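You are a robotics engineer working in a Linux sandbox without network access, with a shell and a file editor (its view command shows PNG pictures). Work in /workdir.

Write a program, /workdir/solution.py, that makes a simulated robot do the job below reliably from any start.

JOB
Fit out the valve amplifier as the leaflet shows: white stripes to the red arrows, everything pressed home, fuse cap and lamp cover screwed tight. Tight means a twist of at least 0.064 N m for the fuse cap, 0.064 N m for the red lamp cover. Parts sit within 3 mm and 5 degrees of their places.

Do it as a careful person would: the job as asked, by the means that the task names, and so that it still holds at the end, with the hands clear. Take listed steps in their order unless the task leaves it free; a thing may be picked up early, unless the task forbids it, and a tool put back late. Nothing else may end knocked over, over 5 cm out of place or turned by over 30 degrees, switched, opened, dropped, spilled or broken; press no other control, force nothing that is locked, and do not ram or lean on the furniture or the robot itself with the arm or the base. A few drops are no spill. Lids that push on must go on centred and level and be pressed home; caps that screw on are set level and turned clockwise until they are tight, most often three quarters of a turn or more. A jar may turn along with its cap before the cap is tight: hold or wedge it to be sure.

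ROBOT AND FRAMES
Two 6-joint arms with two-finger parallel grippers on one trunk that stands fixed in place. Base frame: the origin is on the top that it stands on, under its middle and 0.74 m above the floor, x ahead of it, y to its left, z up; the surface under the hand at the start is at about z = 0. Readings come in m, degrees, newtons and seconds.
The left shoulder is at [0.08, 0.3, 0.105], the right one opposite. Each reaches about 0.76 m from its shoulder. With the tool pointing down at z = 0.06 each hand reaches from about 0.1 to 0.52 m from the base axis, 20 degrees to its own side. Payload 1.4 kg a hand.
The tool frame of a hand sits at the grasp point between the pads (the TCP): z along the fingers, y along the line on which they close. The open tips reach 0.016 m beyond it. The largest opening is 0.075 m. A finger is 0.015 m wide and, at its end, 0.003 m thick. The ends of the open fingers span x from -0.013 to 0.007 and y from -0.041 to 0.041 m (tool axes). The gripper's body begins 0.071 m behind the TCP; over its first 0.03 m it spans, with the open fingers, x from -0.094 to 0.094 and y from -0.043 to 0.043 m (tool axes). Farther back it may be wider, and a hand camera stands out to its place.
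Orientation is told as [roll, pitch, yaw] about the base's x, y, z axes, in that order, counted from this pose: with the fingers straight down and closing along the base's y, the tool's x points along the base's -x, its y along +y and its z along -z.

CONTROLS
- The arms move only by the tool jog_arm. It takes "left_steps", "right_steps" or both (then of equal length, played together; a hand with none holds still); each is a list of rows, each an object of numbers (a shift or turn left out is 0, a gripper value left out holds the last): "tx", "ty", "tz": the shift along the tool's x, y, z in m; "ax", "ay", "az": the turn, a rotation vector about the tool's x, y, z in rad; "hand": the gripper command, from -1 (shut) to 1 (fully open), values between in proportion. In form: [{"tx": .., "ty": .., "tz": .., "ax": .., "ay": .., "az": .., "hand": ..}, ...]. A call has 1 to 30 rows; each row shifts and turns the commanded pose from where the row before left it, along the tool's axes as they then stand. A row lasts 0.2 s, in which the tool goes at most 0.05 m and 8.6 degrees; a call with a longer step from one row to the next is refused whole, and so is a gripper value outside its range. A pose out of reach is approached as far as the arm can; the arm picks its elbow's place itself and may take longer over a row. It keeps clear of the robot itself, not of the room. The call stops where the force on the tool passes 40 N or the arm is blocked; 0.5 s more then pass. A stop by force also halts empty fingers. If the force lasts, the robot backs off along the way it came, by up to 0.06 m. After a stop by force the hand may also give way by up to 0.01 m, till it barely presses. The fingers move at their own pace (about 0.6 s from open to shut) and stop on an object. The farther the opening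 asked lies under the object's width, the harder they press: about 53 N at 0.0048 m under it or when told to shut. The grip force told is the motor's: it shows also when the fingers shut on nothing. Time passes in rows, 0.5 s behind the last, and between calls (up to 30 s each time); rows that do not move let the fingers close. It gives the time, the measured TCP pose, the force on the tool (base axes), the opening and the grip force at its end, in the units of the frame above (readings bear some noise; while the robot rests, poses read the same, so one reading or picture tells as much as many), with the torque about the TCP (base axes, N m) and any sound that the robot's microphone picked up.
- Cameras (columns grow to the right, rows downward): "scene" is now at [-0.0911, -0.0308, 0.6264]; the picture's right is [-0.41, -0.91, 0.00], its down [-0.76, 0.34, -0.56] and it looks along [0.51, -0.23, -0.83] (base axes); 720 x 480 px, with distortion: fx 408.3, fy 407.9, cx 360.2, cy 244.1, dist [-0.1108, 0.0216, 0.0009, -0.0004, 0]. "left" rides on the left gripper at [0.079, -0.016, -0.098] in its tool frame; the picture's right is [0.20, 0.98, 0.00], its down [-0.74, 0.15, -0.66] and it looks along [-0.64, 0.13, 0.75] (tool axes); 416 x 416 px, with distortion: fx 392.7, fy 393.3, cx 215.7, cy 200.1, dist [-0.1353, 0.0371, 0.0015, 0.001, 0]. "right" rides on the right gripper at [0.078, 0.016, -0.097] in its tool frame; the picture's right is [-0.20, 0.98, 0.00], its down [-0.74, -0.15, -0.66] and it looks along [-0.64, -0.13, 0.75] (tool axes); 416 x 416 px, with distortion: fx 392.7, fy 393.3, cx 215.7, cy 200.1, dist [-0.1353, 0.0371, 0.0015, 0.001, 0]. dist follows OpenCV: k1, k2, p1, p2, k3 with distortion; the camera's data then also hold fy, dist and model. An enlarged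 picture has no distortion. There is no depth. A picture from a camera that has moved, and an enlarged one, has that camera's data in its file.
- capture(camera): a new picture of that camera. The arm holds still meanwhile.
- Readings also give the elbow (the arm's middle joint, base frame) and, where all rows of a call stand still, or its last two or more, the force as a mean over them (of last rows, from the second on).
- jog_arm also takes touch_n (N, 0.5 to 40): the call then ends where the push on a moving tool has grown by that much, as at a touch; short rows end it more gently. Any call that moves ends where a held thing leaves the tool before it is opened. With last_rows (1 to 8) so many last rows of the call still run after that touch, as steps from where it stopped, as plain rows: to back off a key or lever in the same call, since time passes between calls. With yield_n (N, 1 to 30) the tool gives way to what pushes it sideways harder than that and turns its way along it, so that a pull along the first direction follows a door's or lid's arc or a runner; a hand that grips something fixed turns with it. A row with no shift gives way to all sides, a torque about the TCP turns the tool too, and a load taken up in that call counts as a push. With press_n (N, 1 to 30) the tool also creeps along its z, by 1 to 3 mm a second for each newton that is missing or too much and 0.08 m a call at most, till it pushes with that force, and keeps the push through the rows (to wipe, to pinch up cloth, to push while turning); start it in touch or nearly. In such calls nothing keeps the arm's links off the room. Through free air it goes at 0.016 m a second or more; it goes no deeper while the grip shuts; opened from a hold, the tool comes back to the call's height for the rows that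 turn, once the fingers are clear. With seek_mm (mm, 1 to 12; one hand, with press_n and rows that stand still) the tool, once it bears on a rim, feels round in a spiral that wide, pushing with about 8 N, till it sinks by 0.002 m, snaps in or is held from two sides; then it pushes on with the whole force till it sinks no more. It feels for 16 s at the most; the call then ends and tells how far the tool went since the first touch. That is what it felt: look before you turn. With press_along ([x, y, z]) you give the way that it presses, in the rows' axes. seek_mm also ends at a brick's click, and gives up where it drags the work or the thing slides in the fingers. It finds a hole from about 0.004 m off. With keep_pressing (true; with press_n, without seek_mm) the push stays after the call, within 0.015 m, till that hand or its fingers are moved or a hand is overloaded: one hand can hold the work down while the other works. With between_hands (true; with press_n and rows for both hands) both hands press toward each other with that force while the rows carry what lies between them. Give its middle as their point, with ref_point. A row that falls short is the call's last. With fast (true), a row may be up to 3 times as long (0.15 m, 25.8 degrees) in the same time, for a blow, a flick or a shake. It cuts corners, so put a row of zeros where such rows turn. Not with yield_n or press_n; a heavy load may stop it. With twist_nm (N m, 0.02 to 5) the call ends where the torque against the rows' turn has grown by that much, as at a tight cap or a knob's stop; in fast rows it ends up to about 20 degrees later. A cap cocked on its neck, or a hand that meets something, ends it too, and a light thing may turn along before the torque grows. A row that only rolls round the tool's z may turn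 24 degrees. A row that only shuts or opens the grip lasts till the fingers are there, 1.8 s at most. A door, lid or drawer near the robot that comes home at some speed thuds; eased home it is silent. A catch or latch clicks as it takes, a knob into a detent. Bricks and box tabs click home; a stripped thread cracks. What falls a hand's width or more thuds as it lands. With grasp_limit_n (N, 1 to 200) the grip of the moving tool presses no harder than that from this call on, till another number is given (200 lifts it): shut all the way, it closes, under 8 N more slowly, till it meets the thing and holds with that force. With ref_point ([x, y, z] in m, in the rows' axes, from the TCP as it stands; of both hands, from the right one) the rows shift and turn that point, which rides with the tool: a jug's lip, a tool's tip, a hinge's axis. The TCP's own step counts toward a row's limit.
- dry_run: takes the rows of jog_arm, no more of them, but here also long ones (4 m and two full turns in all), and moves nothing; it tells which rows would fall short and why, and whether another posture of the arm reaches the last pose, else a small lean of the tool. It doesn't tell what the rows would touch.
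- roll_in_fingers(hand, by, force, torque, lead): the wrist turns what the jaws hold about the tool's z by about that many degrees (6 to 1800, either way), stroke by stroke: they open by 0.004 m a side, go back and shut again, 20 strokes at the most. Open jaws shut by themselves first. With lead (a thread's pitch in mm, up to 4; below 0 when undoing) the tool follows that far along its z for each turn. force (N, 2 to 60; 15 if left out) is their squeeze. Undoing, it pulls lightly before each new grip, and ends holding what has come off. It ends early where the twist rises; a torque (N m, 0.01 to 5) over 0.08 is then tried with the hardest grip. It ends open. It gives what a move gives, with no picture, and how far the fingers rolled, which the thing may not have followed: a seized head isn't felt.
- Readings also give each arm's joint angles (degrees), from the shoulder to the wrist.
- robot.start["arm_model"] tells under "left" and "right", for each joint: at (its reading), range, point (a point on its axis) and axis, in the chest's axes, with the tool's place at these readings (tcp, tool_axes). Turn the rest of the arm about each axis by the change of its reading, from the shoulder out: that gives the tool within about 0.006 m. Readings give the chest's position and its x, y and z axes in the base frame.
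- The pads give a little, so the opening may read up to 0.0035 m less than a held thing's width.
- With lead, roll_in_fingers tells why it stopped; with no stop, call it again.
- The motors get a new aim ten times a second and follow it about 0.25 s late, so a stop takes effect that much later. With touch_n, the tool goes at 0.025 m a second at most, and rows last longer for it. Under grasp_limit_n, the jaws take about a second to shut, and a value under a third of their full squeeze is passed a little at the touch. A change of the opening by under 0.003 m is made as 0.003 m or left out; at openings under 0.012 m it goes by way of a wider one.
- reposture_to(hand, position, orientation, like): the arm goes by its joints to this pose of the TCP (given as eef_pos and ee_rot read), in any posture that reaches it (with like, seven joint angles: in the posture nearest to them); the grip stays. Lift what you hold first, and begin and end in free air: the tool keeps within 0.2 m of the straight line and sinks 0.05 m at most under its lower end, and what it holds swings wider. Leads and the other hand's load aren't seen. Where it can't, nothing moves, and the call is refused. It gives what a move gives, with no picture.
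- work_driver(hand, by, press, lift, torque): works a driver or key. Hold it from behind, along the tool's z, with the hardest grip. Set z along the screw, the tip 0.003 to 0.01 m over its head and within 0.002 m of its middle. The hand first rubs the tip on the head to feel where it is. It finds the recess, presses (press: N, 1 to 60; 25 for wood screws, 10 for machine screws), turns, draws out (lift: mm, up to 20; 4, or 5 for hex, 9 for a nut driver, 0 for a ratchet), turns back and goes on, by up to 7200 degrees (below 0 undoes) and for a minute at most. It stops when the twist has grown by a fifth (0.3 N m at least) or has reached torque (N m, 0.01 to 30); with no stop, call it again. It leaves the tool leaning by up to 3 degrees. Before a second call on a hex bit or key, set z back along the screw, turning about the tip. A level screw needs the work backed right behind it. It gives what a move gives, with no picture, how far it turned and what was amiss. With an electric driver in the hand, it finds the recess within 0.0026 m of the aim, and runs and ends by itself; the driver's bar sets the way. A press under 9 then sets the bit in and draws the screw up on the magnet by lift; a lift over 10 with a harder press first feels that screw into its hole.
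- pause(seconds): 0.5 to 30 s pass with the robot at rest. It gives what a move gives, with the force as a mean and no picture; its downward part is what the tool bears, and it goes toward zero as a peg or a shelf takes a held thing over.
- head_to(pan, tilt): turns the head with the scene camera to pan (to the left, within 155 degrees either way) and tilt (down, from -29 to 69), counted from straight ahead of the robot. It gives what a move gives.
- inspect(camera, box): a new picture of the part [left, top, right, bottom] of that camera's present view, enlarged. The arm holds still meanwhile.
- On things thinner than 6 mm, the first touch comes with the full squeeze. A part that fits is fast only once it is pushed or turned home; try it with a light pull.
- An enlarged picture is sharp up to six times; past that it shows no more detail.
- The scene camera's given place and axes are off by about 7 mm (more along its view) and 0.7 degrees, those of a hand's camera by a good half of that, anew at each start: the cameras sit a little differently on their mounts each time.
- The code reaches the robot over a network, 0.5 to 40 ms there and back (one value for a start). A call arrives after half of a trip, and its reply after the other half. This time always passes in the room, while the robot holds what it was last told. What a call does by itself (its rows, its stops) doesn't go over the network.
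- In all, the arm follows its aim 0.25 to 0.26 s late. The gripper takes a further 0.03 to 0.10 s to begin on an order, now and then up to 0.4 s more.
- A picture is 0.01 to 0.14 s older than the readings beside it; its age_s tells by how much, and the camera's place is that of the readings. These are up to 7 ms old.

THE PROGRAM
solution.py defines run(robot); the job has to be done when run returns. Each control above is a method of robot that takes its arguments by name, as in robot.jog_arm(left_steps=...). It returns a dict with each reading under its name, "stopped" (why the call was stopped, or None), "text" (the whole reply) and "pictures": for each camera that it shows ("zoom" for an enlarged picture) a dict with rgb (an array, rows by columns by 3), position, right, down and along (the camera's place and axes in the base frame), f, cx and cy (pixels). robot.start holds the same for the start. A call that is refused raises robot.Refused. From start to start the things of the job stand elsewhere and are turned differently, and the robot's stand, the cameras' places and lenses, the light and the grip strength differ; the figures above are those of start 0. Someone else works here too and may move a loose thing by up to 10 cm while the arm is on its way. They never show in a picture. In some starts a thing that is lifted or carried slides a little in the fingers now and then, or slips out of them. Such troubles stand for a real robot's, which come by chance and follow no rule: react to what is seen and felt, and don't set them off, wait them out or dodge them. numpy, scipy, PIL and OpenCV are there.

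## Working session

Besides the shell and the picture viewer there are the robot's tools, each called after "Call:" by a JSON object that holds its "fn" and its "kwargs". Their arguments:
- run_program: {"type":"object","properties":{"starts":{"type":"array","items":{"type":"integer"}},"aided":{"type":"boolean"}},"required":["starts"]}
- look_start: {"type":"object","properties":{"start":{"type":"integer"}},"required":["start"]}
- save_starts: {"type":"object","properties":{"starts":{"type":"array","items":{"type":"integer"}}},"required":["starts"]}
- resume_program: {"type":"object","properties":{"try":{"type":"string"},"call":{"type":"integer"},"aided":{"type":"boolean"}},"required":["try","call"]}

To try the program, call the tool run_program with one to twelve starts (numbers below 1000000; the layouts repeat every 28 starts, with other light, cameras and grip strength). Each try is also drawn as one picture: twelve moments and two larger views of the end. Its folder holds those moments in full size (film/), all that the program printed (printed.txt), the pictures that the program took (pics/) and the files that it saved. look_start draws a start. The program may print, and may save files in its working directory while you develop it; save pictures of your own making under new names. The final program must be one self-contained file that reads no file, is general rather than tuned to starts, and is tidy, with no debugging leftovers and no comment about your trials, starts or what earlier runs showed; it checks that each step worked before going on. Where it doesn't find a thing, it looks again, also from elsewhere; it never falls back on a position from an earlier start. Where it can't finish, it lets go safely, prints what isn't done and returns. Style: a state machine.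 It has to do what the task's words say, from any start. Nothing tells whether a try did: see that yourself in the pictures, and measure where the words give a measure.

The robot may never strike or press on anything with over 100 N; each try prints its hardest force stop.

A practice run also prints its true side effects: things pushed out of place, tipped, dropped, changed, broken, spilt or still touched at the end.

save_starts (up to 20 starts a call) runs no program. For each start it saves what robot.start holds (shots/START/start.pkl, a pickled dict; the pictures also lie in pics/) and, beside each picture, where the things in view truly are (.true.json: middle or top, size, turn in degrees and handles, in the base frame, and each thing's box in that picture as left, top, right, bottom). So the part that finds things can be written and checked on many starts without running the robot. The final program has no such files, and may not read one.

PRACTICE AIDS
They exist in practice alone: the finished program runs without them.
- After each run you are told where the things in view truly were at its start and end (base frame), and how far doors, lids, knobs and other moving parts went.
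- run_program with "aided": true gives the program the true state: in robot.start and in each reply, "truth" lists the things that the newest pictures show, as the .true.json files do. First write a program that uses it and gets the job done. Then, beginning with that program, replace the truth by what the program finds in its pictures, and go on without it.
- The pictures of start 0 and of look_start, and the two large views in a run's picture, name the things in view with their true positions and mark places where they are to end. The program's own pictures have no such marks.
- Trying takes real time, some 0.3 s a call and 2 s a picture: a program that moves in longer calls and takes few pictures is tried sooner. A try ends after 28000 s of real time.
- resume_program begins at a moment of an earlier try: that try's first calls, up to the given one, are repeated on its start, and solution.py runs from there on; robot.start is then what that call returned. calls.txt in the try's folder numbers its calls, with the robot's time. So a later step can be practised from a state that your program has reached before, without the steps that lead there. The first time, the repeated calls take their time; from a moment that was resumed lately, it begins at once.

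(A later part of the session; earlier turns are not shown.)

View /tmp/a.png

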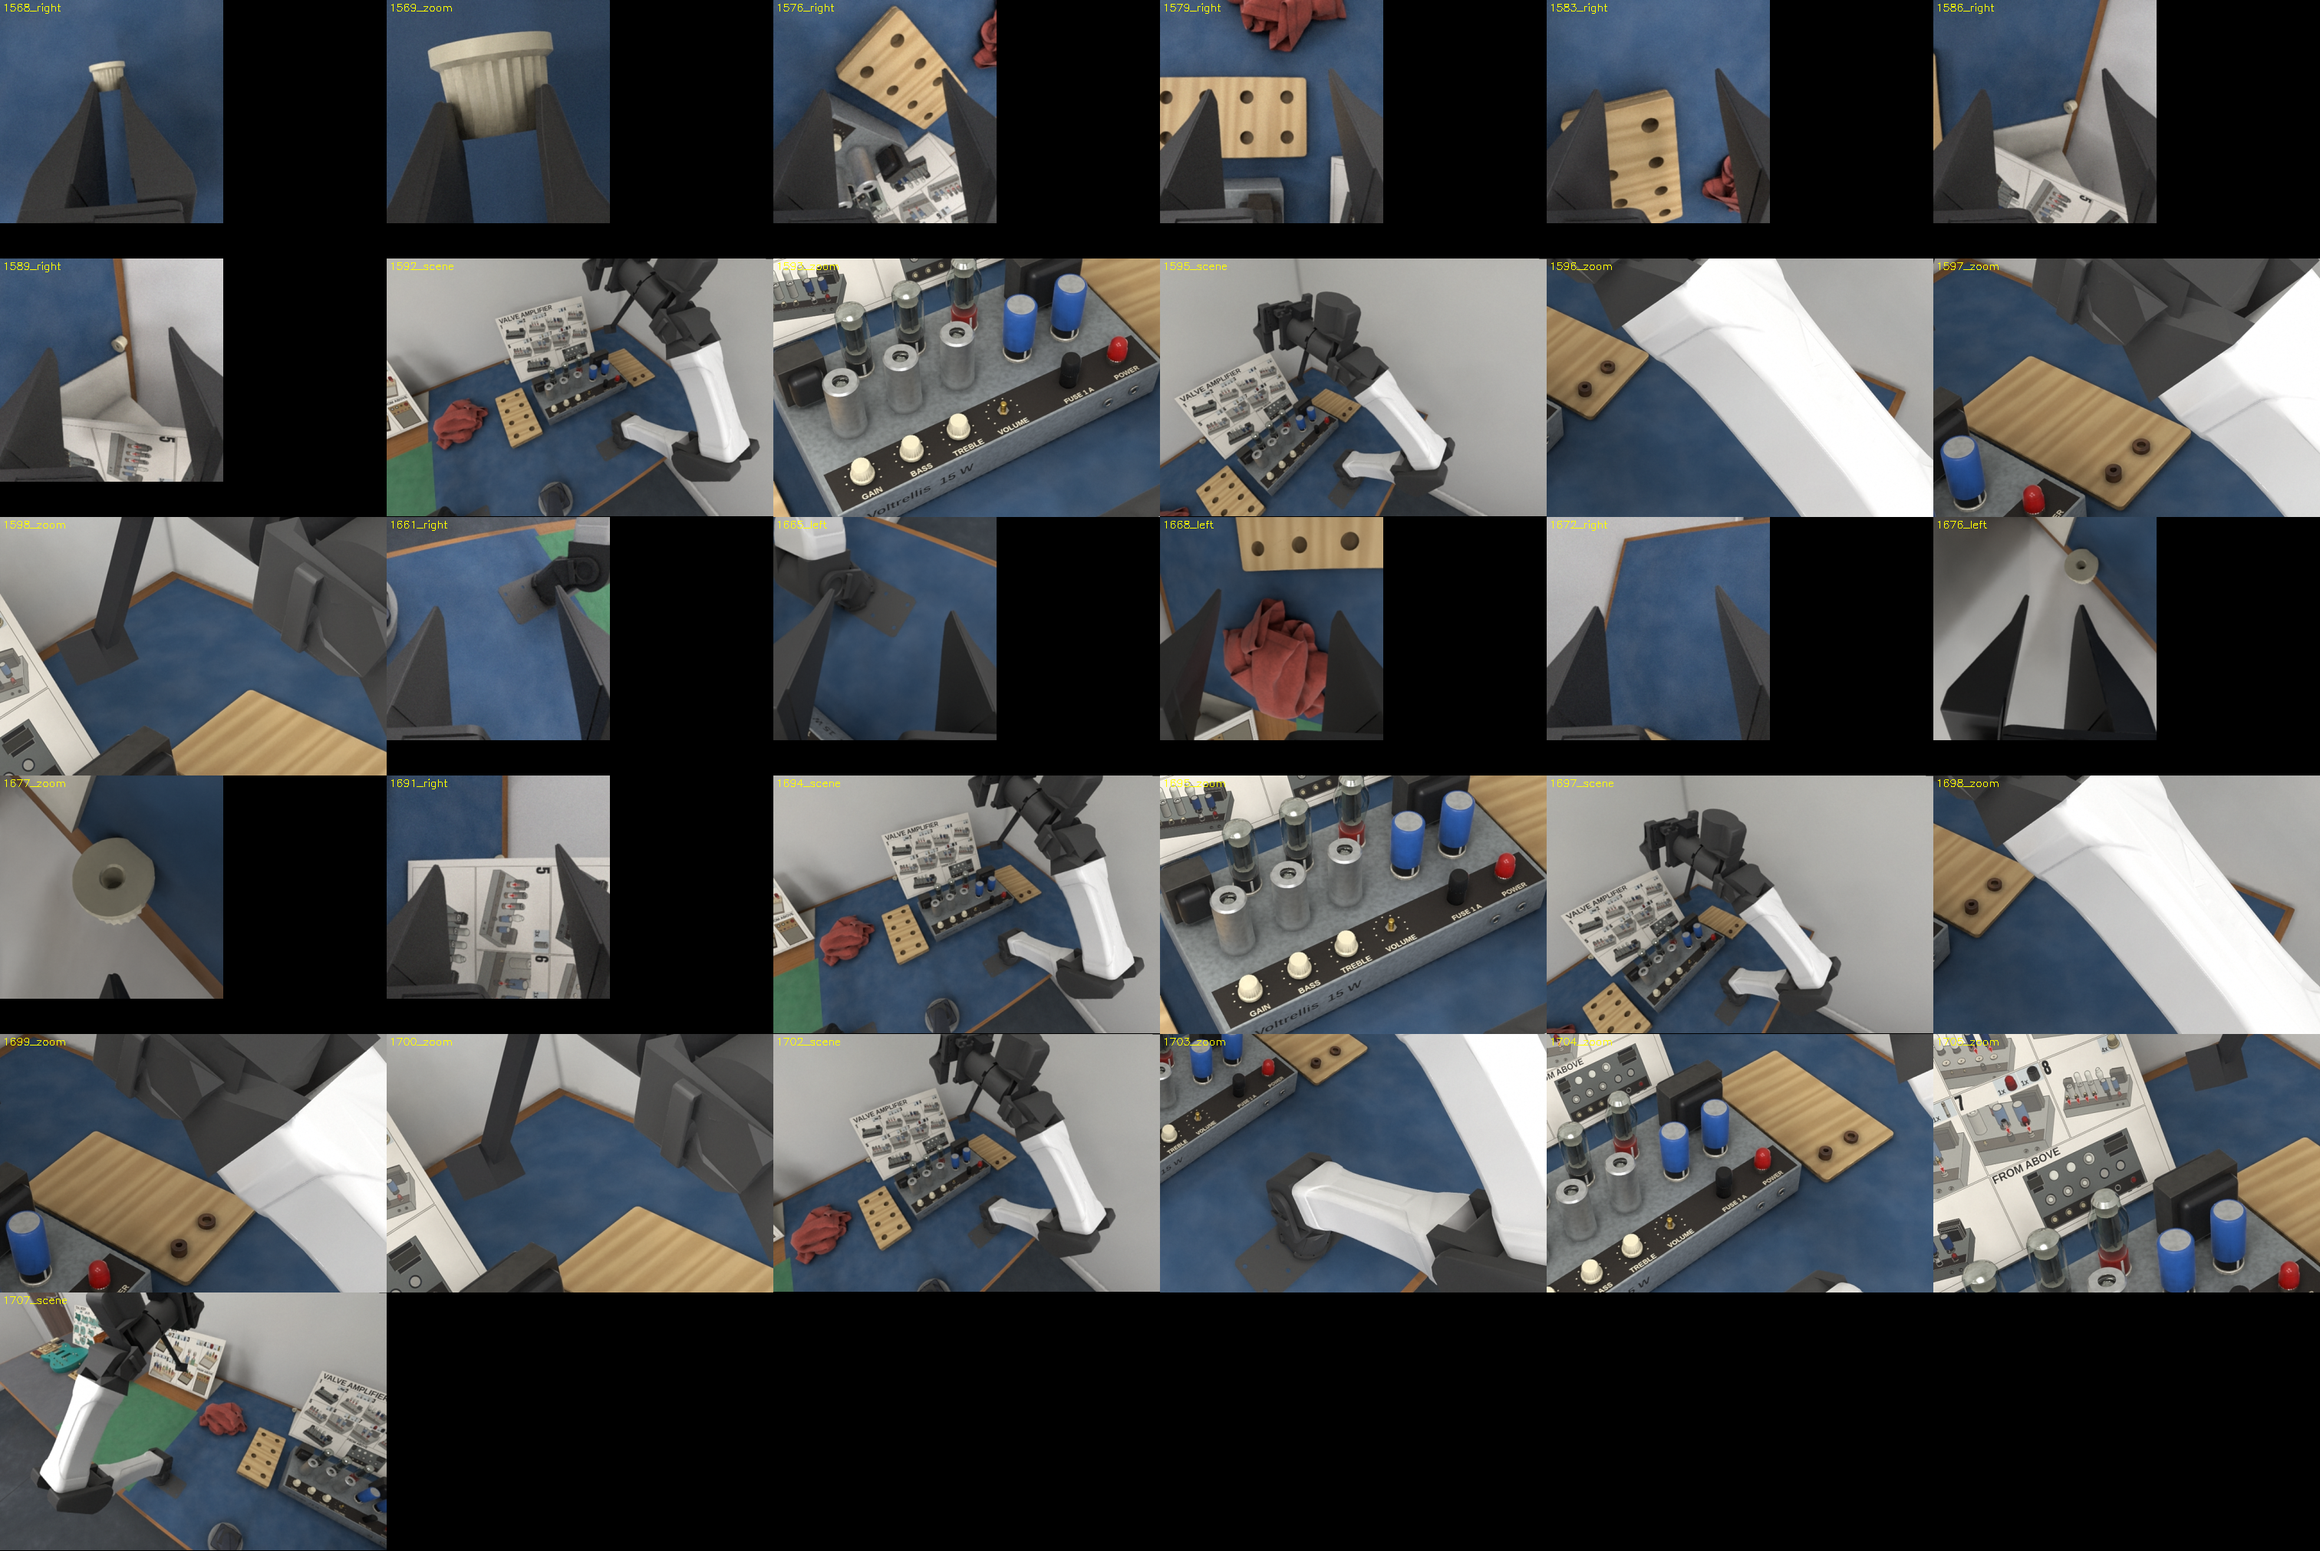

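```bash
cd /workdir && cat dev/w_res.py; cat build.sh; cat src/70_plan.py
```

```text
import sys; sys.path.insert(0,'/workdir/dev')
from wrap import *
import pickle
class Proxy:
    def __init__(s,r,start): s.r=r; s.start=start
    def __getattr__(s,n): return getattr(s.r,n)
def run(robot):
    job=harness(Proxy(robot,pickle.load(open('/workdir/shots/154/start.pkl','rb'))),steps=[5])
    sol.MOST_SETBACKS=20; LIMIT[0]=robot.start['clock']+600
    rig=job.rig; rig.call('pause',seconds=0.5); rig.commanded={s:read_tool(rig.reply,s) for s in SIDES}
    sh=[s for s in job.seats if s.kind is SHIELD]; last=min(sh,key=lambda s:s.place[1])
    def before(*a):
        if job.bench.parts: return
        for s in job.seats:
            if s.step<=5 and s is not last:
                s.done=True; job.bench.parts.append(Part(s.kind,s.frame(job.bench.chassis),1.0,s,True,True,True,True))
    around(Arms,'park_both',None,before)
    def after(*a):
        for p in job.bench.parts: p.frame=p.seat.frame(job.bench.chassis)
    around(Eyes,'calibrate',after)
    f=Eyes.calibrate_arm
    def g(e,side):
        try: f(e,side)
        except Trouble as t: L('ignored',t)
    Eyes.calibrate_arm=g
    go(job)
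#!/bin/bash
# build.sh            -> pure solution.py ;  build.sh dev/xxx.py -> dev wrapper as solution.py
cd /workdir; cat src/*.py > dev/sol.py
if [ -n "$1" ]; then cp $1 solution.py; else cp dev/sol.py solution.py; fi


# ----------------------------------------------------------------------------
# Planning how a part gets to its seat, by way of rests where it is gripped anew
# ----------------------------------------------------------------------------

PARK = np.array([0, -45, 100, 20, 90, 0]) * DEG
SPINS = 24
SPIN_STEP = 2 * np.pi / SPINS
LEANS = np.array([0] + [sign * lean for lean in (8, 16, 24, 32, 40, 45, 50, 55, 60, 68, 79, 90, 105, 120) for sign in (1, -1)]) * DEG
FINGER_ROOM, PAD_GIVE, LEAST_GAP, LEAST_MARGIN, HOVER = 0.005, 0.001, 0.003, 3 * DEG, 0.035
AWKWARD, HOPELESS, ARC_STEP = 8.0, 20.0, 8 * DEG
SHOVING_OPENING, RUN_UP = 0.006, 0.012
DECK_RESTS = [(-0.066, -0.045), (0.03, 0.155), (0.0, -0.168)]
RACK_RESTS = [(-0.062, 0.0), (0.062, 0.0)]
TRAY_RESTS = [(x, y) for x in (-0.045, 0.02, 0.085) for y in (-0.04, 0.04)]


@functools.cache
def grasps_of(kind):
    """The ways to hold a part: for each the side, the opening and the tool's pose in the part's frame.

    The fingers close across the axis. With no lean they point down along it; the hand's camera is on the x side.
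    """
    heights, solids, grasps = np.linspace(0, kind.length, 100), Part(kind, pose()).solids(), []
    for height, lean in itertools.product(np.array(kind.holds) * MM, LEANS):
        bite = np.clip(kind.radius_at(height) - 0.006, 0.002, 0.006)
        tool = pose(axis_turn(1, lean) @ np.diag([1, -1, -1]), (0, 0, height)) @ pose(place=(0, 0, bite - TIP_Z))
        x, _, z = apply(inverse(tool), heights[:, None] * UP).T
        radius = kind.radius_at(heights[(z < TIP_Z) & (z > -0.04) & (x < FINGER_EDGE_X) & (x > finger_back(z))]).max()
        for side in SIDES:
            palm = hand_spheres(side, 0)
            palm = palm[palm[:, 2] < -0.06]
            if radius < kind.radius_at(height) + 0.0012 and gaps(solids, apply(tool, palm[:, :3]), palm[:, 3], floor=False) > 0.006:
                grasps.append((side, 2 * (kind.radius + FINGER_ROOM), tool))
    return grasps


def margins(calibration, side, joints):
    return joint_margin(joints - calibration.joint_errors(side, np.zeros(6)))


def empty_hand(side, opening, solids):
    """A router for the open hand while the other arm is parked."""
    return Router(side, solids + idle_arm(other_side(side), PARK), hand_spheres(side, opening))


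def room_for(calibration, router, tools):
    """The gap round the arm at tool poses; -1 where it does not reach."""
    joints = joints_for(router.side, tools)
    good = margins(calibration, router.side, joints) > LEAST_MARGIN / 2
    room = np.full(good.shape, -1.0)
    room[good] = router.gaps(joints[good])
    return room


def shut_gaps(solids, tools, widths):
    """How far the fingers stay from other things once they are shut to these widths."""
    shut, wide = hand_spheres("left", 0.0), hand_spheres("left", 1.0)
    fingers = (shut + (wide - shut) * np.asarray(widths)[..., None, None])[..., wide[:, 1] != shut[:, 1], :]
    return gaps(solids, apply(tools, fingers[..., :3]), fingers[..., 3], floor=False)


def way_off(calibration, router, tool, length):
    """The shift, between the fingers, by which the tool best gets clear from a pose, and the least gap on that way."""
    back, inward = -tool[:3, 2], unit((arm_root(router.side) - tool[:3, 3]) * (1, 1, 0))
    ways = np.array([back, back + 0.5 * UP, back + 2 * UP, UP, UP + 0.5 * inward, back + UP + inward, back + 0.5 * inward, back + 2 * inward,
                     UP - 0.4 * inward, UP - inward])
    ways = length * unit(ways - np.outer(ways @ tool[:3, 1], tool[:3, 1]))
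    shares = np.array([0.15, 0.4, 0.7, 1.0])
    room = room_for(calibration, router, shifted(tool, ways[:, None] * shares[:, None]))
    best = np.argmax(np.minimum(room, 0.002 + 0.01 * shares).sum(1) + 3 * np.minimum(room.min(1), 0.003) - 0.0002 * np.arange(len(ways)))
    return ways[best], room[best].min()


def way_from(calibration, bench, part, side, opening, tool):
    """The same for the open hand, so far that it is well clear of the part."""
    router, hand = empty_hand(side, opening, bench.obstacles([part]) + part.solids()), hand_spheres(side, opening)
    way = None
    for length in (HOVER, 0.05, 0.065, 0.08):
        longer, room = way_off(calibration, router, tool, length)
        if way is not None and room < 0:
            break
        way = longer
        if gaps(part.solids(), apply(shifted(tool, way), hand[:, :3]), hand[:, 3], floor=False) > 0.009:
            break
    return way, room


@dataclass(eq=False)
class Rest:
    """A pose in which a part may be, but for its spin, and how far it has to be lifted from there."""

    frame: np.ndarray
    lift: float = 0.02
    cost: float = 0.0


class Hole(Rest):
    """A rest in the rack, which a valve finds as it does a seat."""

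    rim = RACK_TOP - 0.002
    ledges, play, slide, slant = (rim,), 0.0008, 0.0065, 20 * DEG


@dataclass
class Pick:
    """How a part is taken: the open hand comes to the tool pose from that pose shifted by the way."""

    cost: float
    side: str
    opening: float
    tool: np.ndarray
    way: np.ndarray


def rest_of(part):
    """The rest in which a part is, and its spin there."""
    if part.stands:
        return Rest(part.frame, max(part.depth + 0.007, 0.02)), 0
    frame = along_axis(part.frame[:3, 2], part.frame[:3, 3])
    return Rest(frame), round(heading((inverse(frame) @ part.frame)[:3, 0]) / SPIN_STEP)


def free_rests(bench, part, solids):
    """Places where a part can be put down: lying on the mat, standing on something flat, or in the rack."""
    kind, spots = part.kind, level_grid((0.1, 0.56), (-0.8, 0.7), 0.0, 0.025).reshape(-1, 3)
    spots = spots[on_mat(bench.site, spots, 0.08)]
    room = np.min([gaps(solids, spots[:, None] + height * UP, 0.0, floor=False) for height in (0.003, 0.03)], 0)
    reach = np.min([abs(np.linalg.norm(spots - arm_root(side) * (1, 1, 0), axis=1) - 0.3) for side in SIDES], 0)
    merit, rests = np.where((room > min(kind.length / 2 + 0.012, FAR - 0.001)) & (reach < 0.2), room - 0.1 * reach, -np.inf), []
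    for _ in range(14):
        spot = spots[np.argmax(merit)]
        if np.isinf(merit.max()):
            break
        merit[np.linalg.norm(spots - spot, axis=1) < 0.08] = -np.inf
        feet, axes = bench.laid(kind, np.tile(spot, (12, 1)), heading(circle(12)))
        rests += [Rest(along_axis(axis, foot), cost=0.2) for foot, axis in zip(feet, axes)]
        if kind.radius > 0.004 and not kind.stripe:
            rests.append(Rest(pose(place=spot), cost=0.1))
    raised = [Hole(bench.rack @ flat_pose(*hole, 0, RACK_FOOT), 0.032, 0.3) for hole in RACK_HOLES if kind.stripe]
    for frame, top, places in ((bench.chassis, DECK_Z, DECK_RESTS), (bench.rack, RACK_TOP, RACK_RESTS), (bench.tray, TRAY_TOP, TRAY_RESTS)):
        raised += [Rest(frame @ flat_pose(*place, 0, top), cost=0.3) for place in places if 0.006 < kind.radius < 0.012]
    above = [rest.frame[:3, 3] + (rest.lift - 0.02 + kind.radius + 0.012) * UP for rest in raised]
    return rests + list(itertools.compress(raised, gaps(solids, np.reshape(above, (-1, 1, 3)), kind.radius, floor=False) > 0.006))


def crowding(gap):
    return 0.8 * np.clip(1.3 - gap / 0.01, 0, 1) ** 2 + 0.15 * np.clip(1 - gap / 0.03, 0, 1)


class Reaches:
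    """All the ways in which an arm can hold a part at some rests; the fields are arrays of equal length.

    The caution is the share of the least gap and margin that is kept to; it is less once the part is in the hand.
    """

    def __init__(self, calibration, solids, part, rests, grasps, slant=0.15, caution=1.0):
        frames, lifts = np.reshape([rest.frame for rest in rests], (-1, 4, 4)), np.array([rest.lift for rest in rests])
        holds = spun(np.arange(SPINS) * SPIN_STEP)[:, None] @ np.array([tool for _, _, tool in grasps])
        upward = np.einsum("ri,sgij->rsgj", frames[:, 2, :3], holds[..., :3, 1:3])
        level = (upward[..., 1] < -0.45) & (abs(upward[..., 0]) < slant)
        cameras = np.array([tool @ calibration.mount(side) for side, _, tool in grasps])[:, :3, 3]
        facing, rows = abs(unit(cameras - UP * part.kind.length / 2)[:, 2]), []
        hidden = 0.3 * (facing > END_ON) + 0.5 * (facing > np.cos(13 * DEG)) * bool(part.kind.stripe)
        for side, opening in sorted({grasp[:2] for grasp in grasps}):
            rest, spin, grasp = np.nonzero(level & [grasp[:2] == (side, opening) for grasp in grasps])
            tools = frames[rest] @ holds[spin, grasp]
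            joints, above = (joints_for(side, shifted(tools, share * lifts[rest, None] * UP)) for share in (0, 1))
            margin = np.minimum(margins(calibration, side, joints), margins(calibration, side, above))
            good, router = np.flatnonzero(margin > caution * LEAST_MARGIN), empty_hand(side, opening, solids)
            for batch in np.array_split(good, 1 + len(good) // 400):
                gap = router.gaps(joints[batch])
                cost = crowding(gap) + 0.2 * np.clip(1 - margin[batch] / (15 * DEG), 0, 1) + 0.25 * (1 + tools[batch, 2, 2])
                cost += abs(tools[batch, 2, 1]) + hidden[grasp[batch]] + part.dislike(side, joints[batch])
                rows.append(np.column_stack([rest[batch], spin[batch], grasp[batch], cost, joints[batch]])[gap > caution * LEAST_GAP])
        table = np.concatenate(rows)
        self.rest, self.spin, self.grasp = table[:, :3].T.astype(int)
        self.cost, self.joints = table[:, 3], table[:, 4:]

    def least(self, rows, count, values):
        """For each row and spin, the least of these ways' costs added to a table's values at the opposite spin."""
        best = np.full((count, SPINS), np.inf)
        np.minimum.at(best, rows, self.cost[:, None] + np.take_along_axis(values, (self.spin[:, None] - np.arange(SPINS)) % SPINS, 1))
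        return best


def detour(posture, joints):
    """The cost of getting from where the arm is; it makes a new plan keep to the last one."""
    return 0.3 * np.tanh(sweep(posture, joints) / 8)


class TightSpot:
    """The search for some hold on a part that is too far away or too close to other things for the plain ones.

    A hold is given by the tool's three angles, the height on the part, how far the fingertips pass
    its axis, where across the pads that lies, how much the way in is steeper than the tool, and how
    much nearer one finger comes to the part than the other.
    """

    def __init__(self, calibration, solids, part, side, posture, haste):
        self.calibration, self.part, self.side, self.posture, self.haste = calibration, part, side, posture, haste
        kind, self.router = part.kind, empty_hand(side, 0.0, solids)
        self.low = np.array([-75 * DEG, -60 * DEG, -np.pi, 0.018 if kind.stripe else 0.003, 0.0015, -0.01, 0.0, -kind.radius / 4])
        self.high = np.array([75 * DEG, 60 * DEG, np.pi, kind.length - 0.004, 0.008, 0.004, 1.5, kind.radius / 4])
        heights = np.union1d(kind.heights, np.linspace(0, kind.length, 9))[:, None, None]
        self.skin = apply(part.frame, (heights * UP + kind.radius_at(heights) * circle(12)).reshape(-1, 3))
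        self.shut = hand_spheres(side, 0.0)
        self.parting = hand_spheres(side, 1.0) - self.shut

    def holds(self, values):
        """Tool poses, openings and ways in."""
        pitch, slant, roll, height, bite, across, steeper, aside = np.clip(values, self.low, self.high).T
        turn = axis_turn(2, heading(self.part.middle - arm_root(self.side))) @ axis_turn(1, pitch) @ axis_turn(0, slant)
        pad = np.column_stack([np.maximum(across, finger_back(TIP_Z - bite) + 0.003), 0 * bite, TIP_Z - bite])
        tools = pose(turn @ axis_turn(2, roll) @ TOOL_DOWN, self.part.point(height)) @ pose(place=-pad)
        x, y, z = np.moveaxis(apply(inverse(tools), self.skin), -1, 0)
        between = (z < TIP_Z + 0.006) & (x < FINGER_EDGE_X + 0.006) & (x > finger_back(z) - 0.006)
        half = np.maximum(np.where(between, abs(y), 0).max(1), self.part.kind.radius_at(height))
        return shifted(tools, aside[:, None] * tools[:, :3, 1]), 2 * (half + 0.0035), HOVER * unit(steeper[:, None] * UP - tools[:, :3, 2])

    def rate(self, values):
        """How good holds are, and their least gaps."""
        tools, openings, ways = self.holds(values)
        skew = np.arcsin(np.minimum(abs(tools[:, :3, 1] @ self.part.frame[:3, 2]), 1))
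        path = joints_for(self.side, shifted(tools, np.array([0, 0.5, 1])[:, None, None] * ways))
        good = (margins(self.calibration, self.side, path).min(0) > LEAST_MARGIN) & (openings < FULL_OPENING)
        good &= (skew < 25 * DEG) | (self.part.kind.length < 0.03)
        palm, room = self.shut[self.shut[:, 2] < -0.06], np.full(len(values), -1.0)
        if good.any():
            self.router.on_tool = self.shut + self.parting * openings[good, None, None]
            room[good] = np.min([self.router.gaps(joints[good]) for joints in path] + [
                gaps(self.part.solids(), apply(tools[good], palm[:, :3]), palm[:, 3], floor=False),
                shut_gaps(self.router.solids, tools[good], 2 * self.part.kind.radius_at(values[good, 3]) - PAD_GIVE)], 0)
        merit = np.minimum(room, 0.007) + 0.8 * np.clip(values[:, 4], 0, 0.005) - 0.007 * np.minimum(skew, 100 * DEG - skew)
        bother = 0.01 * self.haste * detour(self.posture, path[2]) + 0.003 * self.part.dislike(self.side, path[0])
        bother -= 0.3 * np.minimum(own_arm_gaps(self.side, path[0]), 0)
        lean = np.arccos(np.clip(-tools[:, :3, 2] @ self.part.frame[:3, 2], -1, 1))
        if self.part.kind.length < 0.05:
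            bother += 0.004 * np.clip(lean - 50 * DEG, 0, 50 * DEG) + 0.1 * abs(values[:, 3] - self.part.kind.holds[-1] * MM)
        else:
            bother += 0.3 * np.maximum(0.012 - self.part.kind.from_ends(values[:, 3]), 0)
        return merit - np.nan_to_num(bother) - 0.002 * abs(tools[:, 2, 1]) - 0.6 * abs(values[:, 7]), room

    def picks(self):
        """Some good holds that differ from one another; after setbacks, a light brush against other things is put up with."""
        values = np.random.default_rng(self.part.setbacks).uniform(self.low, self.high, (6000, len(self.low)))
        least = 0.0005 - 0.001 * min(self.part.setbacks, 3)
        merits, found = self.rate(values)[0], []
        spread = (self.high - self.low) * (0.06, 0.06, 0.025, 0.15, 0.2, 0.2, 0.2, 0.2)
        while len(found) < 6 and merits.max() > -0.5:
            seed = values[np.argmax(merits)]
            merits[np.linalg.norm(values[:, :3] - seed[:3], axis=1) < 0.5] = -1
            found.append(seed + climb(lambda offsets, _: self.rate(seed + offsets)[0], spread, 8, 64))
        holds = zip(*self.rate(np.array(found)), *self.holds(np.array(found))) if found else ()
        return [Pick(HOPELESS / 2 - 100 * merit, self.side, opening, tool, way) for merit, room, tool, opening, way in holds if room > least]


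class Plan:
    """What it costs to bring a part to one of some seats, from each rest and each grasp, at each spin of its stripe.

    Rests keep clear of the later solids, which are those of the parts still to be seated.
    """

    def __init__(self, calibration, bench, part, seats, later):
        self.calibration, self.bench, self.part, self.seats, self.later = calibration, bench, part, seats, later
        kind, solids = part.kind, bench.obstacles([part]) + later
        self.grasps = grasps_of(kind)
        self.rests = free_rests(bench, part, solids)
        between = Reaches(calibration, solids, part, self.rests, self.grasps)
        self.to_seat = np.full((len(self.grasps), SPINS), np.inf)
        ways = self.seat_ways(self.grasps)
        np.minimum.at(self.to_seat, (ways.grasp, ways.spin), ways.cost)
        if not kind.stripe:
            self.to_seat[:] = self.to_seat.min(1, keepdims=True)
        self.by_rest = np.full(self.to_seat.shape, np.inf)
        for _ in range(4):
            onward = between.least(between.rest, len(self.rests), np.minimum(self.to_seat, self.by_rest)[between.grasp])
            self.from_rest = np.minimum(onward, HOPELESS) + np.array([1 + rest.cost for rest in self.rests])[:, None]
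            self.by_rest = between.least(between.grasp, len(self.grasps), self.from_rest[between.rest])

    def seat_ways(self, grasps, caution=1.0):
        kind = self.part.kind
        rests = [Rest(seat.frame(self.bench.chassis), seat.lift) for seat in self.seats]
        ways = Reaches(self.calibration, self.bench.obstacles([self.part]), self.part, rests, grasps, caution=caution)
        lean = np.array([np.arctan2(-tool[0, 2], -tool[2, 2]) for _, _, tool in grasps])[ways.grasp]
        ways.cost += (10 if kind in SCREWED else 4) * ((lean - 12 * DEG) / (45 * DEG)) ** 2
        foot = apply(inverse(np.array([tool @ self.calibration.mount(side) for side, _, tool in grasps])), [(0, 0, -self.seats[0].view)])[:, 0]
        ways.cost += 6 * np.maximum(-foot[:, 1] / foot[:, 2] - 0.36, 0)[ways.grasp]
        if kind.stripe:
            turn = abs(wrap(ways.spin * SPIN_STEP))
            ways.cost += np.where((turn < 50 * DEG) & (lean > -20 * DEG), 0.3 * turn, np.inf)
        return ways

    def pick(self, may_seat, rig, haste=1):
        """How the part is best taken from where it is, or None; the more haste, the nearer to where the arms stand."""
        rest, spin = rest_of(self.part)
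        solids, postures = self.bench.obstacles([self.part]), {side: rig.joints(side) for side in SIDES}
        ways = Reaches(self.calibration, solids, self.part, [rest], self.grasps, 0.3)
        facing = abs(wrap(np.arange(SPINS) * SPIN_STEP)) < 1.5 * SPIN_STEP
        direct = may_seat & (facing | self.part.stripe_seen | (not self.part.kind.stripe))
        onward = np.minimum(np.where(direct, self.to_seat, np.inf), self.by_rest)
        now = np.array([postures[side] for side, _, _ in self.grasps])[ways.grasp]
        costs = ways.cost + onward[ways.grasp, (ways.spin - spin) % SPINS] + haste * detour(now, ways.joints)
        for index in np.argsort(costs)[:min(25, np.sum(costs < HOPELESS))]:
            side, opening, _ = self.grasps[ways.grasp[index]]
            tool = tool_pose(side, ways.joints[index])
            way, room = way_from(self.calibration, self.bench, self.part, side, opening, tool)
            width = 2 * self.part.kind.radius_at(pinched(self.part.kind, inverse(tool) @ self.part.frame)[1]) - PAD_GIVE
            if min(room, shut_gaps(solids, tool, width)) > 0.002 and rig.would_reach(side, tool):
                return Pick(costs[index], side, opening, tool, way)
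        picks = [pick for side in SIDES for pick in TightSpot(self.calibration, solids, self.part, side, postures[side], haste).picks()]
        return next((pick for pick in sorted(picks, key=lambda pick: pick.cost) if rig.would_reach(pick.side, pick.tool)), None)

    def puts(self, side, opening, grip, may_seat, may_rack):
        """The seats and rests for a part that is held so, best first, each with the part's pose there."""
        spin = heading(inverse(grip)[:3, 1]) + np.pi / 2
        whole, choices = round(spin / SPIN_STEP), []
        if may_seat:
            turn = whole * SPIN_STEP if self.part.kind.stripe else spin
            ways = self.seat_ways([(side, opening, spun(-turn) @ inverse(grip))], 0.5)
            costs = np.where((ways.spin == whole % SPINS) | (not self.part.kind.stripe), ways.cost, np.inf)
            choices += [(cost, self.seats[rest], self.seats[rest].frame(self.bench.chassis) @ spun(at * SPIN_STEP - turn))
                        for cost, rest, at in zip(costs, ways.rest, ways.spin)]
        solids = self.bench.obstacles([self.part])
        router = empty_hand(side, opening, solids)
        for rests, later in ((self.rests, self.later), (self.rests, []), (self.tipped_rests(), [])):
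            ways = Reaches(self.calibration, solids + later, self.part, rests, [(side, opening, spun(-spin) @ inverse(grip))], 0.75)
            costs = ways.cost + (self.from_rest[ways.rest, (ways.spin - whole) % SPINS] if rests is self.rests else 0)
            choices += [(cost, rests[rest], rests[rest].frame @ spun(at * SPIN_STEP - spin))
                        for cost, rest, at in zip(costs, ways.rest, ways.spin) if may_rack or not isinstance(rests[rest], Hole)]
            for cost, place, frame in sorted((choice for choice in choices if np.isfinite(choice[0])), key=lambda choice: choice[0])[:40]:
                column = shifted(frame @ inverse(grip), np.linspace(0, place.lift, 5)[:, None] * UP)
                if room_for(self.calibration, router, column).min() > 0.001:
                    yield place, frame
            choices = []

    def tipped_rests(self):
        """Poses on the mat from which the part falls over into a rest, for a hold that allows nothing better."""
        rests = []
        for rest, tip in itertools.product(self.rests, (-50 * DEG, -25 * DEG, 25 * DEG, 50 * DEG)):
            if abs(rest.frame[2, 2]) < STANDING and (abs(tip) < 30 * DEG or self.part.kind.length < 0.05):
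                frame = rest.frame @ pose(axis_turn(1, tip))
                middle = apply(rest.frame, UP * self.part.kind.length / 2) - apply(frame, UP * self.part.kind.length / 2)
                rests.append(Rest(shifted(frame, np.append(middle[:2], 0.0015 - Part(self.part.kind, frame).corners()[:, 2].min()))))
        return rests


def strokes_for(calibration, bench, part):
    """The straight, free pushes that bring a part to where there is a plain hold on it, best first."""
    solids, spheres, (rest, _) = bench.obstacles([part]), part.spheres(), rest_of(part)
    veers = np.add.outer((0, 180), (-6, -3, 0, 3, 6)).ravel() * DEG
    ways = circle(8) if part.stands else axis_turn(2, veers) @ unit(part.frame[:3, 2] * (1, 1, 0))
    lengths = np.arange(0, 0.19, 0.012)
    strokes = ways[:, None] * lengths[:, None]
    room = gaps(solids, apply(part.frame, spheres[:, :3]) + strokes[..., None, :], spheres[:, 3], floor=False)
    ends = part.middle + strokes
    is_free = (room > min(room[0, 0], 0) - 0.002) & on_mat(bench.site, ends, 0.05) & (bench.level_at(ends) > bench.level_at(part.middle) - 0.01)
    free, costs = np.argwhere(np.minimum.accumulate(is_free | (lengths == 0), 1)), np.full(is_free.shape, np.inf)
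    holds = Reaches(calibration, solids, part, [Rest(shifted(rest.frame, strokes[way, length])) for way, length in free], grasps_of(part.kind), 0.3)
    np.minimum.at(costs, tuple(free[holds.rest].T), holds.cost)
    costs = np.maximum(costs[:, 1:], costs[:, :-1]) + 4 * lengths[1:]
    return strokes[:, 1:].reshape(-1, 3)[np.argsort(costs, None)[:np.isfinite(costs).sum()]]


def shoving_hold(calibration, bench, part):
    """How the shut fingers best come down behind a part to push it, and the stroke that it is to make; or None for both."""
    pitch, slant, roll = np.random.default_rng(part.setbacks).uniform(-1, 1, (3, 3000)) * np.array([[55], [40], [180]]) * DEG
    picks = []
    for rank, stroke in enumerate(strokes_for(calibration, bench, part)[:6]):
        way = unit(stroke)
        behind = part.middle + way * (((part.corners() - part.middle) @ way).min() - RUN_UP) + part.kind.radius / 2 * UP
        for side in SIDES:
            turn = axis_turn(2, heading(behind - arm_root(side))) @ axis_turn(1, pitch) @ axis_turn(0, slant) @ axis_turn(2, roll)
            tools = pose(turn @ TOOL_DOWN, behind) @ pose(place=(0.004 - TIP_Z) * UP)
            ways, room = 0.05 * unit(UP - tools[:, :3, 2]), np.full(len(tools), 0.01)
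            for up, along in ((0, 0), (0, 1), (0.5, 0), (1, 0), (0, 0.25), (0, 0.5), (0, 0.75), (0.5, 1), (1, 1)):
                router, left = empty_hand(side, SHOVING_OPENING, bench.obstacles([part] if along else [])), room > 0.002
                poses = shifted(tools, up * ways + along * (stroke + RUN_UP * way))
                room[left] = np.minimum(room[left], room_for(calibration, router, poses[left]))
            costs = 1 + tools[:, 2, 2] - 200 * room + 0.05 * rank + part.dislike(side, np.nan_to_num(joints_for(side, tools)))
            picks += [(Pick(costs[index], side, SHOVING_OPENING, tools[index], ways[index]), stroke) for index in np.flatnonzero(room > 0.002)]
    return min(picks, key=lambda entry: entry[0].cost, default=(None, None))


def pressing_hold(calibration, bench, part):
    """How the fingertips best come down on the top of a part in its seat; or None."""
    kind = part.kind
    opening = 2 * (kind.radius_at(kind.length - 0.003) - 0.0045)
    tools = pose(axis_turn(1, LEANS[:11]) @ np.diag([1, -1, -1]), kind.length * UP) @ pose(place=-TIP_Z * UP)
    grasps = [(side, opening, tool) for side in SIDES for tool in tools]
    ways = Reaches(calibration, bench.obstacles([part]), part, [Rest(part.frame, 0.01)], grasps)
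    costs = ways.cost + 6 * (np.tile(LEANS[:11], 2)[ways.grasp] - 8 * DEG) ** 2
    for index in np.argsort(costs)[:25]:
        side = grasps[ways.grasp[index]][0]
        tool = tool_pose(side, ways.joints[index])
        way, room = way_from(calibration, bench, part, side, opening, shifted(tool, 0.004 * UP))
        if room > 0.002:
            return Pick(costs[index], side, opening, tool, way)
    return None


def turning_hold(calibration, bench, part):
    """The hold on a cap in which it can be turned farthest, and the tool's poses clockwise from there; or None for both."""
    spins, holds = -np.arange(0, 2 * np.pi - 0.01, ARC_STEP), []
    for side, opening, grasp in grasps_of(part.kind):
        tools = pose(place=part.frame[:3, 3]) @ spun(spins) @ grasp
        room = room_for(calibration, empty_hand(side, opening, bench.obstacles([part])), tools)
        joints = joints_for(side, tools)
        free = (room > 0.004) & (sweep(joints, np.roll(joints, 1, 0)) < 3) & (grasp[2, 2] < -0.6)
        free &= apply(grasp, TIP_Z * UP)[2] < part.kind.holds[0] * MM
        for first in np.flatnonzero(free):
            arc = (first + np.arange(min(np.argmin(np.roll(free, -first)), 20))) % len(spins)
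            if len(arc) > 3:
                cost = 20 / len(arc) + crowding(room[arc].min()) + 3 * (1 + grasp[2, 2]) + part.dislike(side, joints[first])
                holds.append((cost, side, opening, tools[arc]))
    for cost, side, opening, tools in sorted(holds, key=lambda hold: hold[0])[:25]:
        way, room = way_from(calibration, bench, part, side, opening, tools[0])
        if room > 0.002:
            return Pick(cost, side, opening, tools[0], way), tools
    return None, None
```

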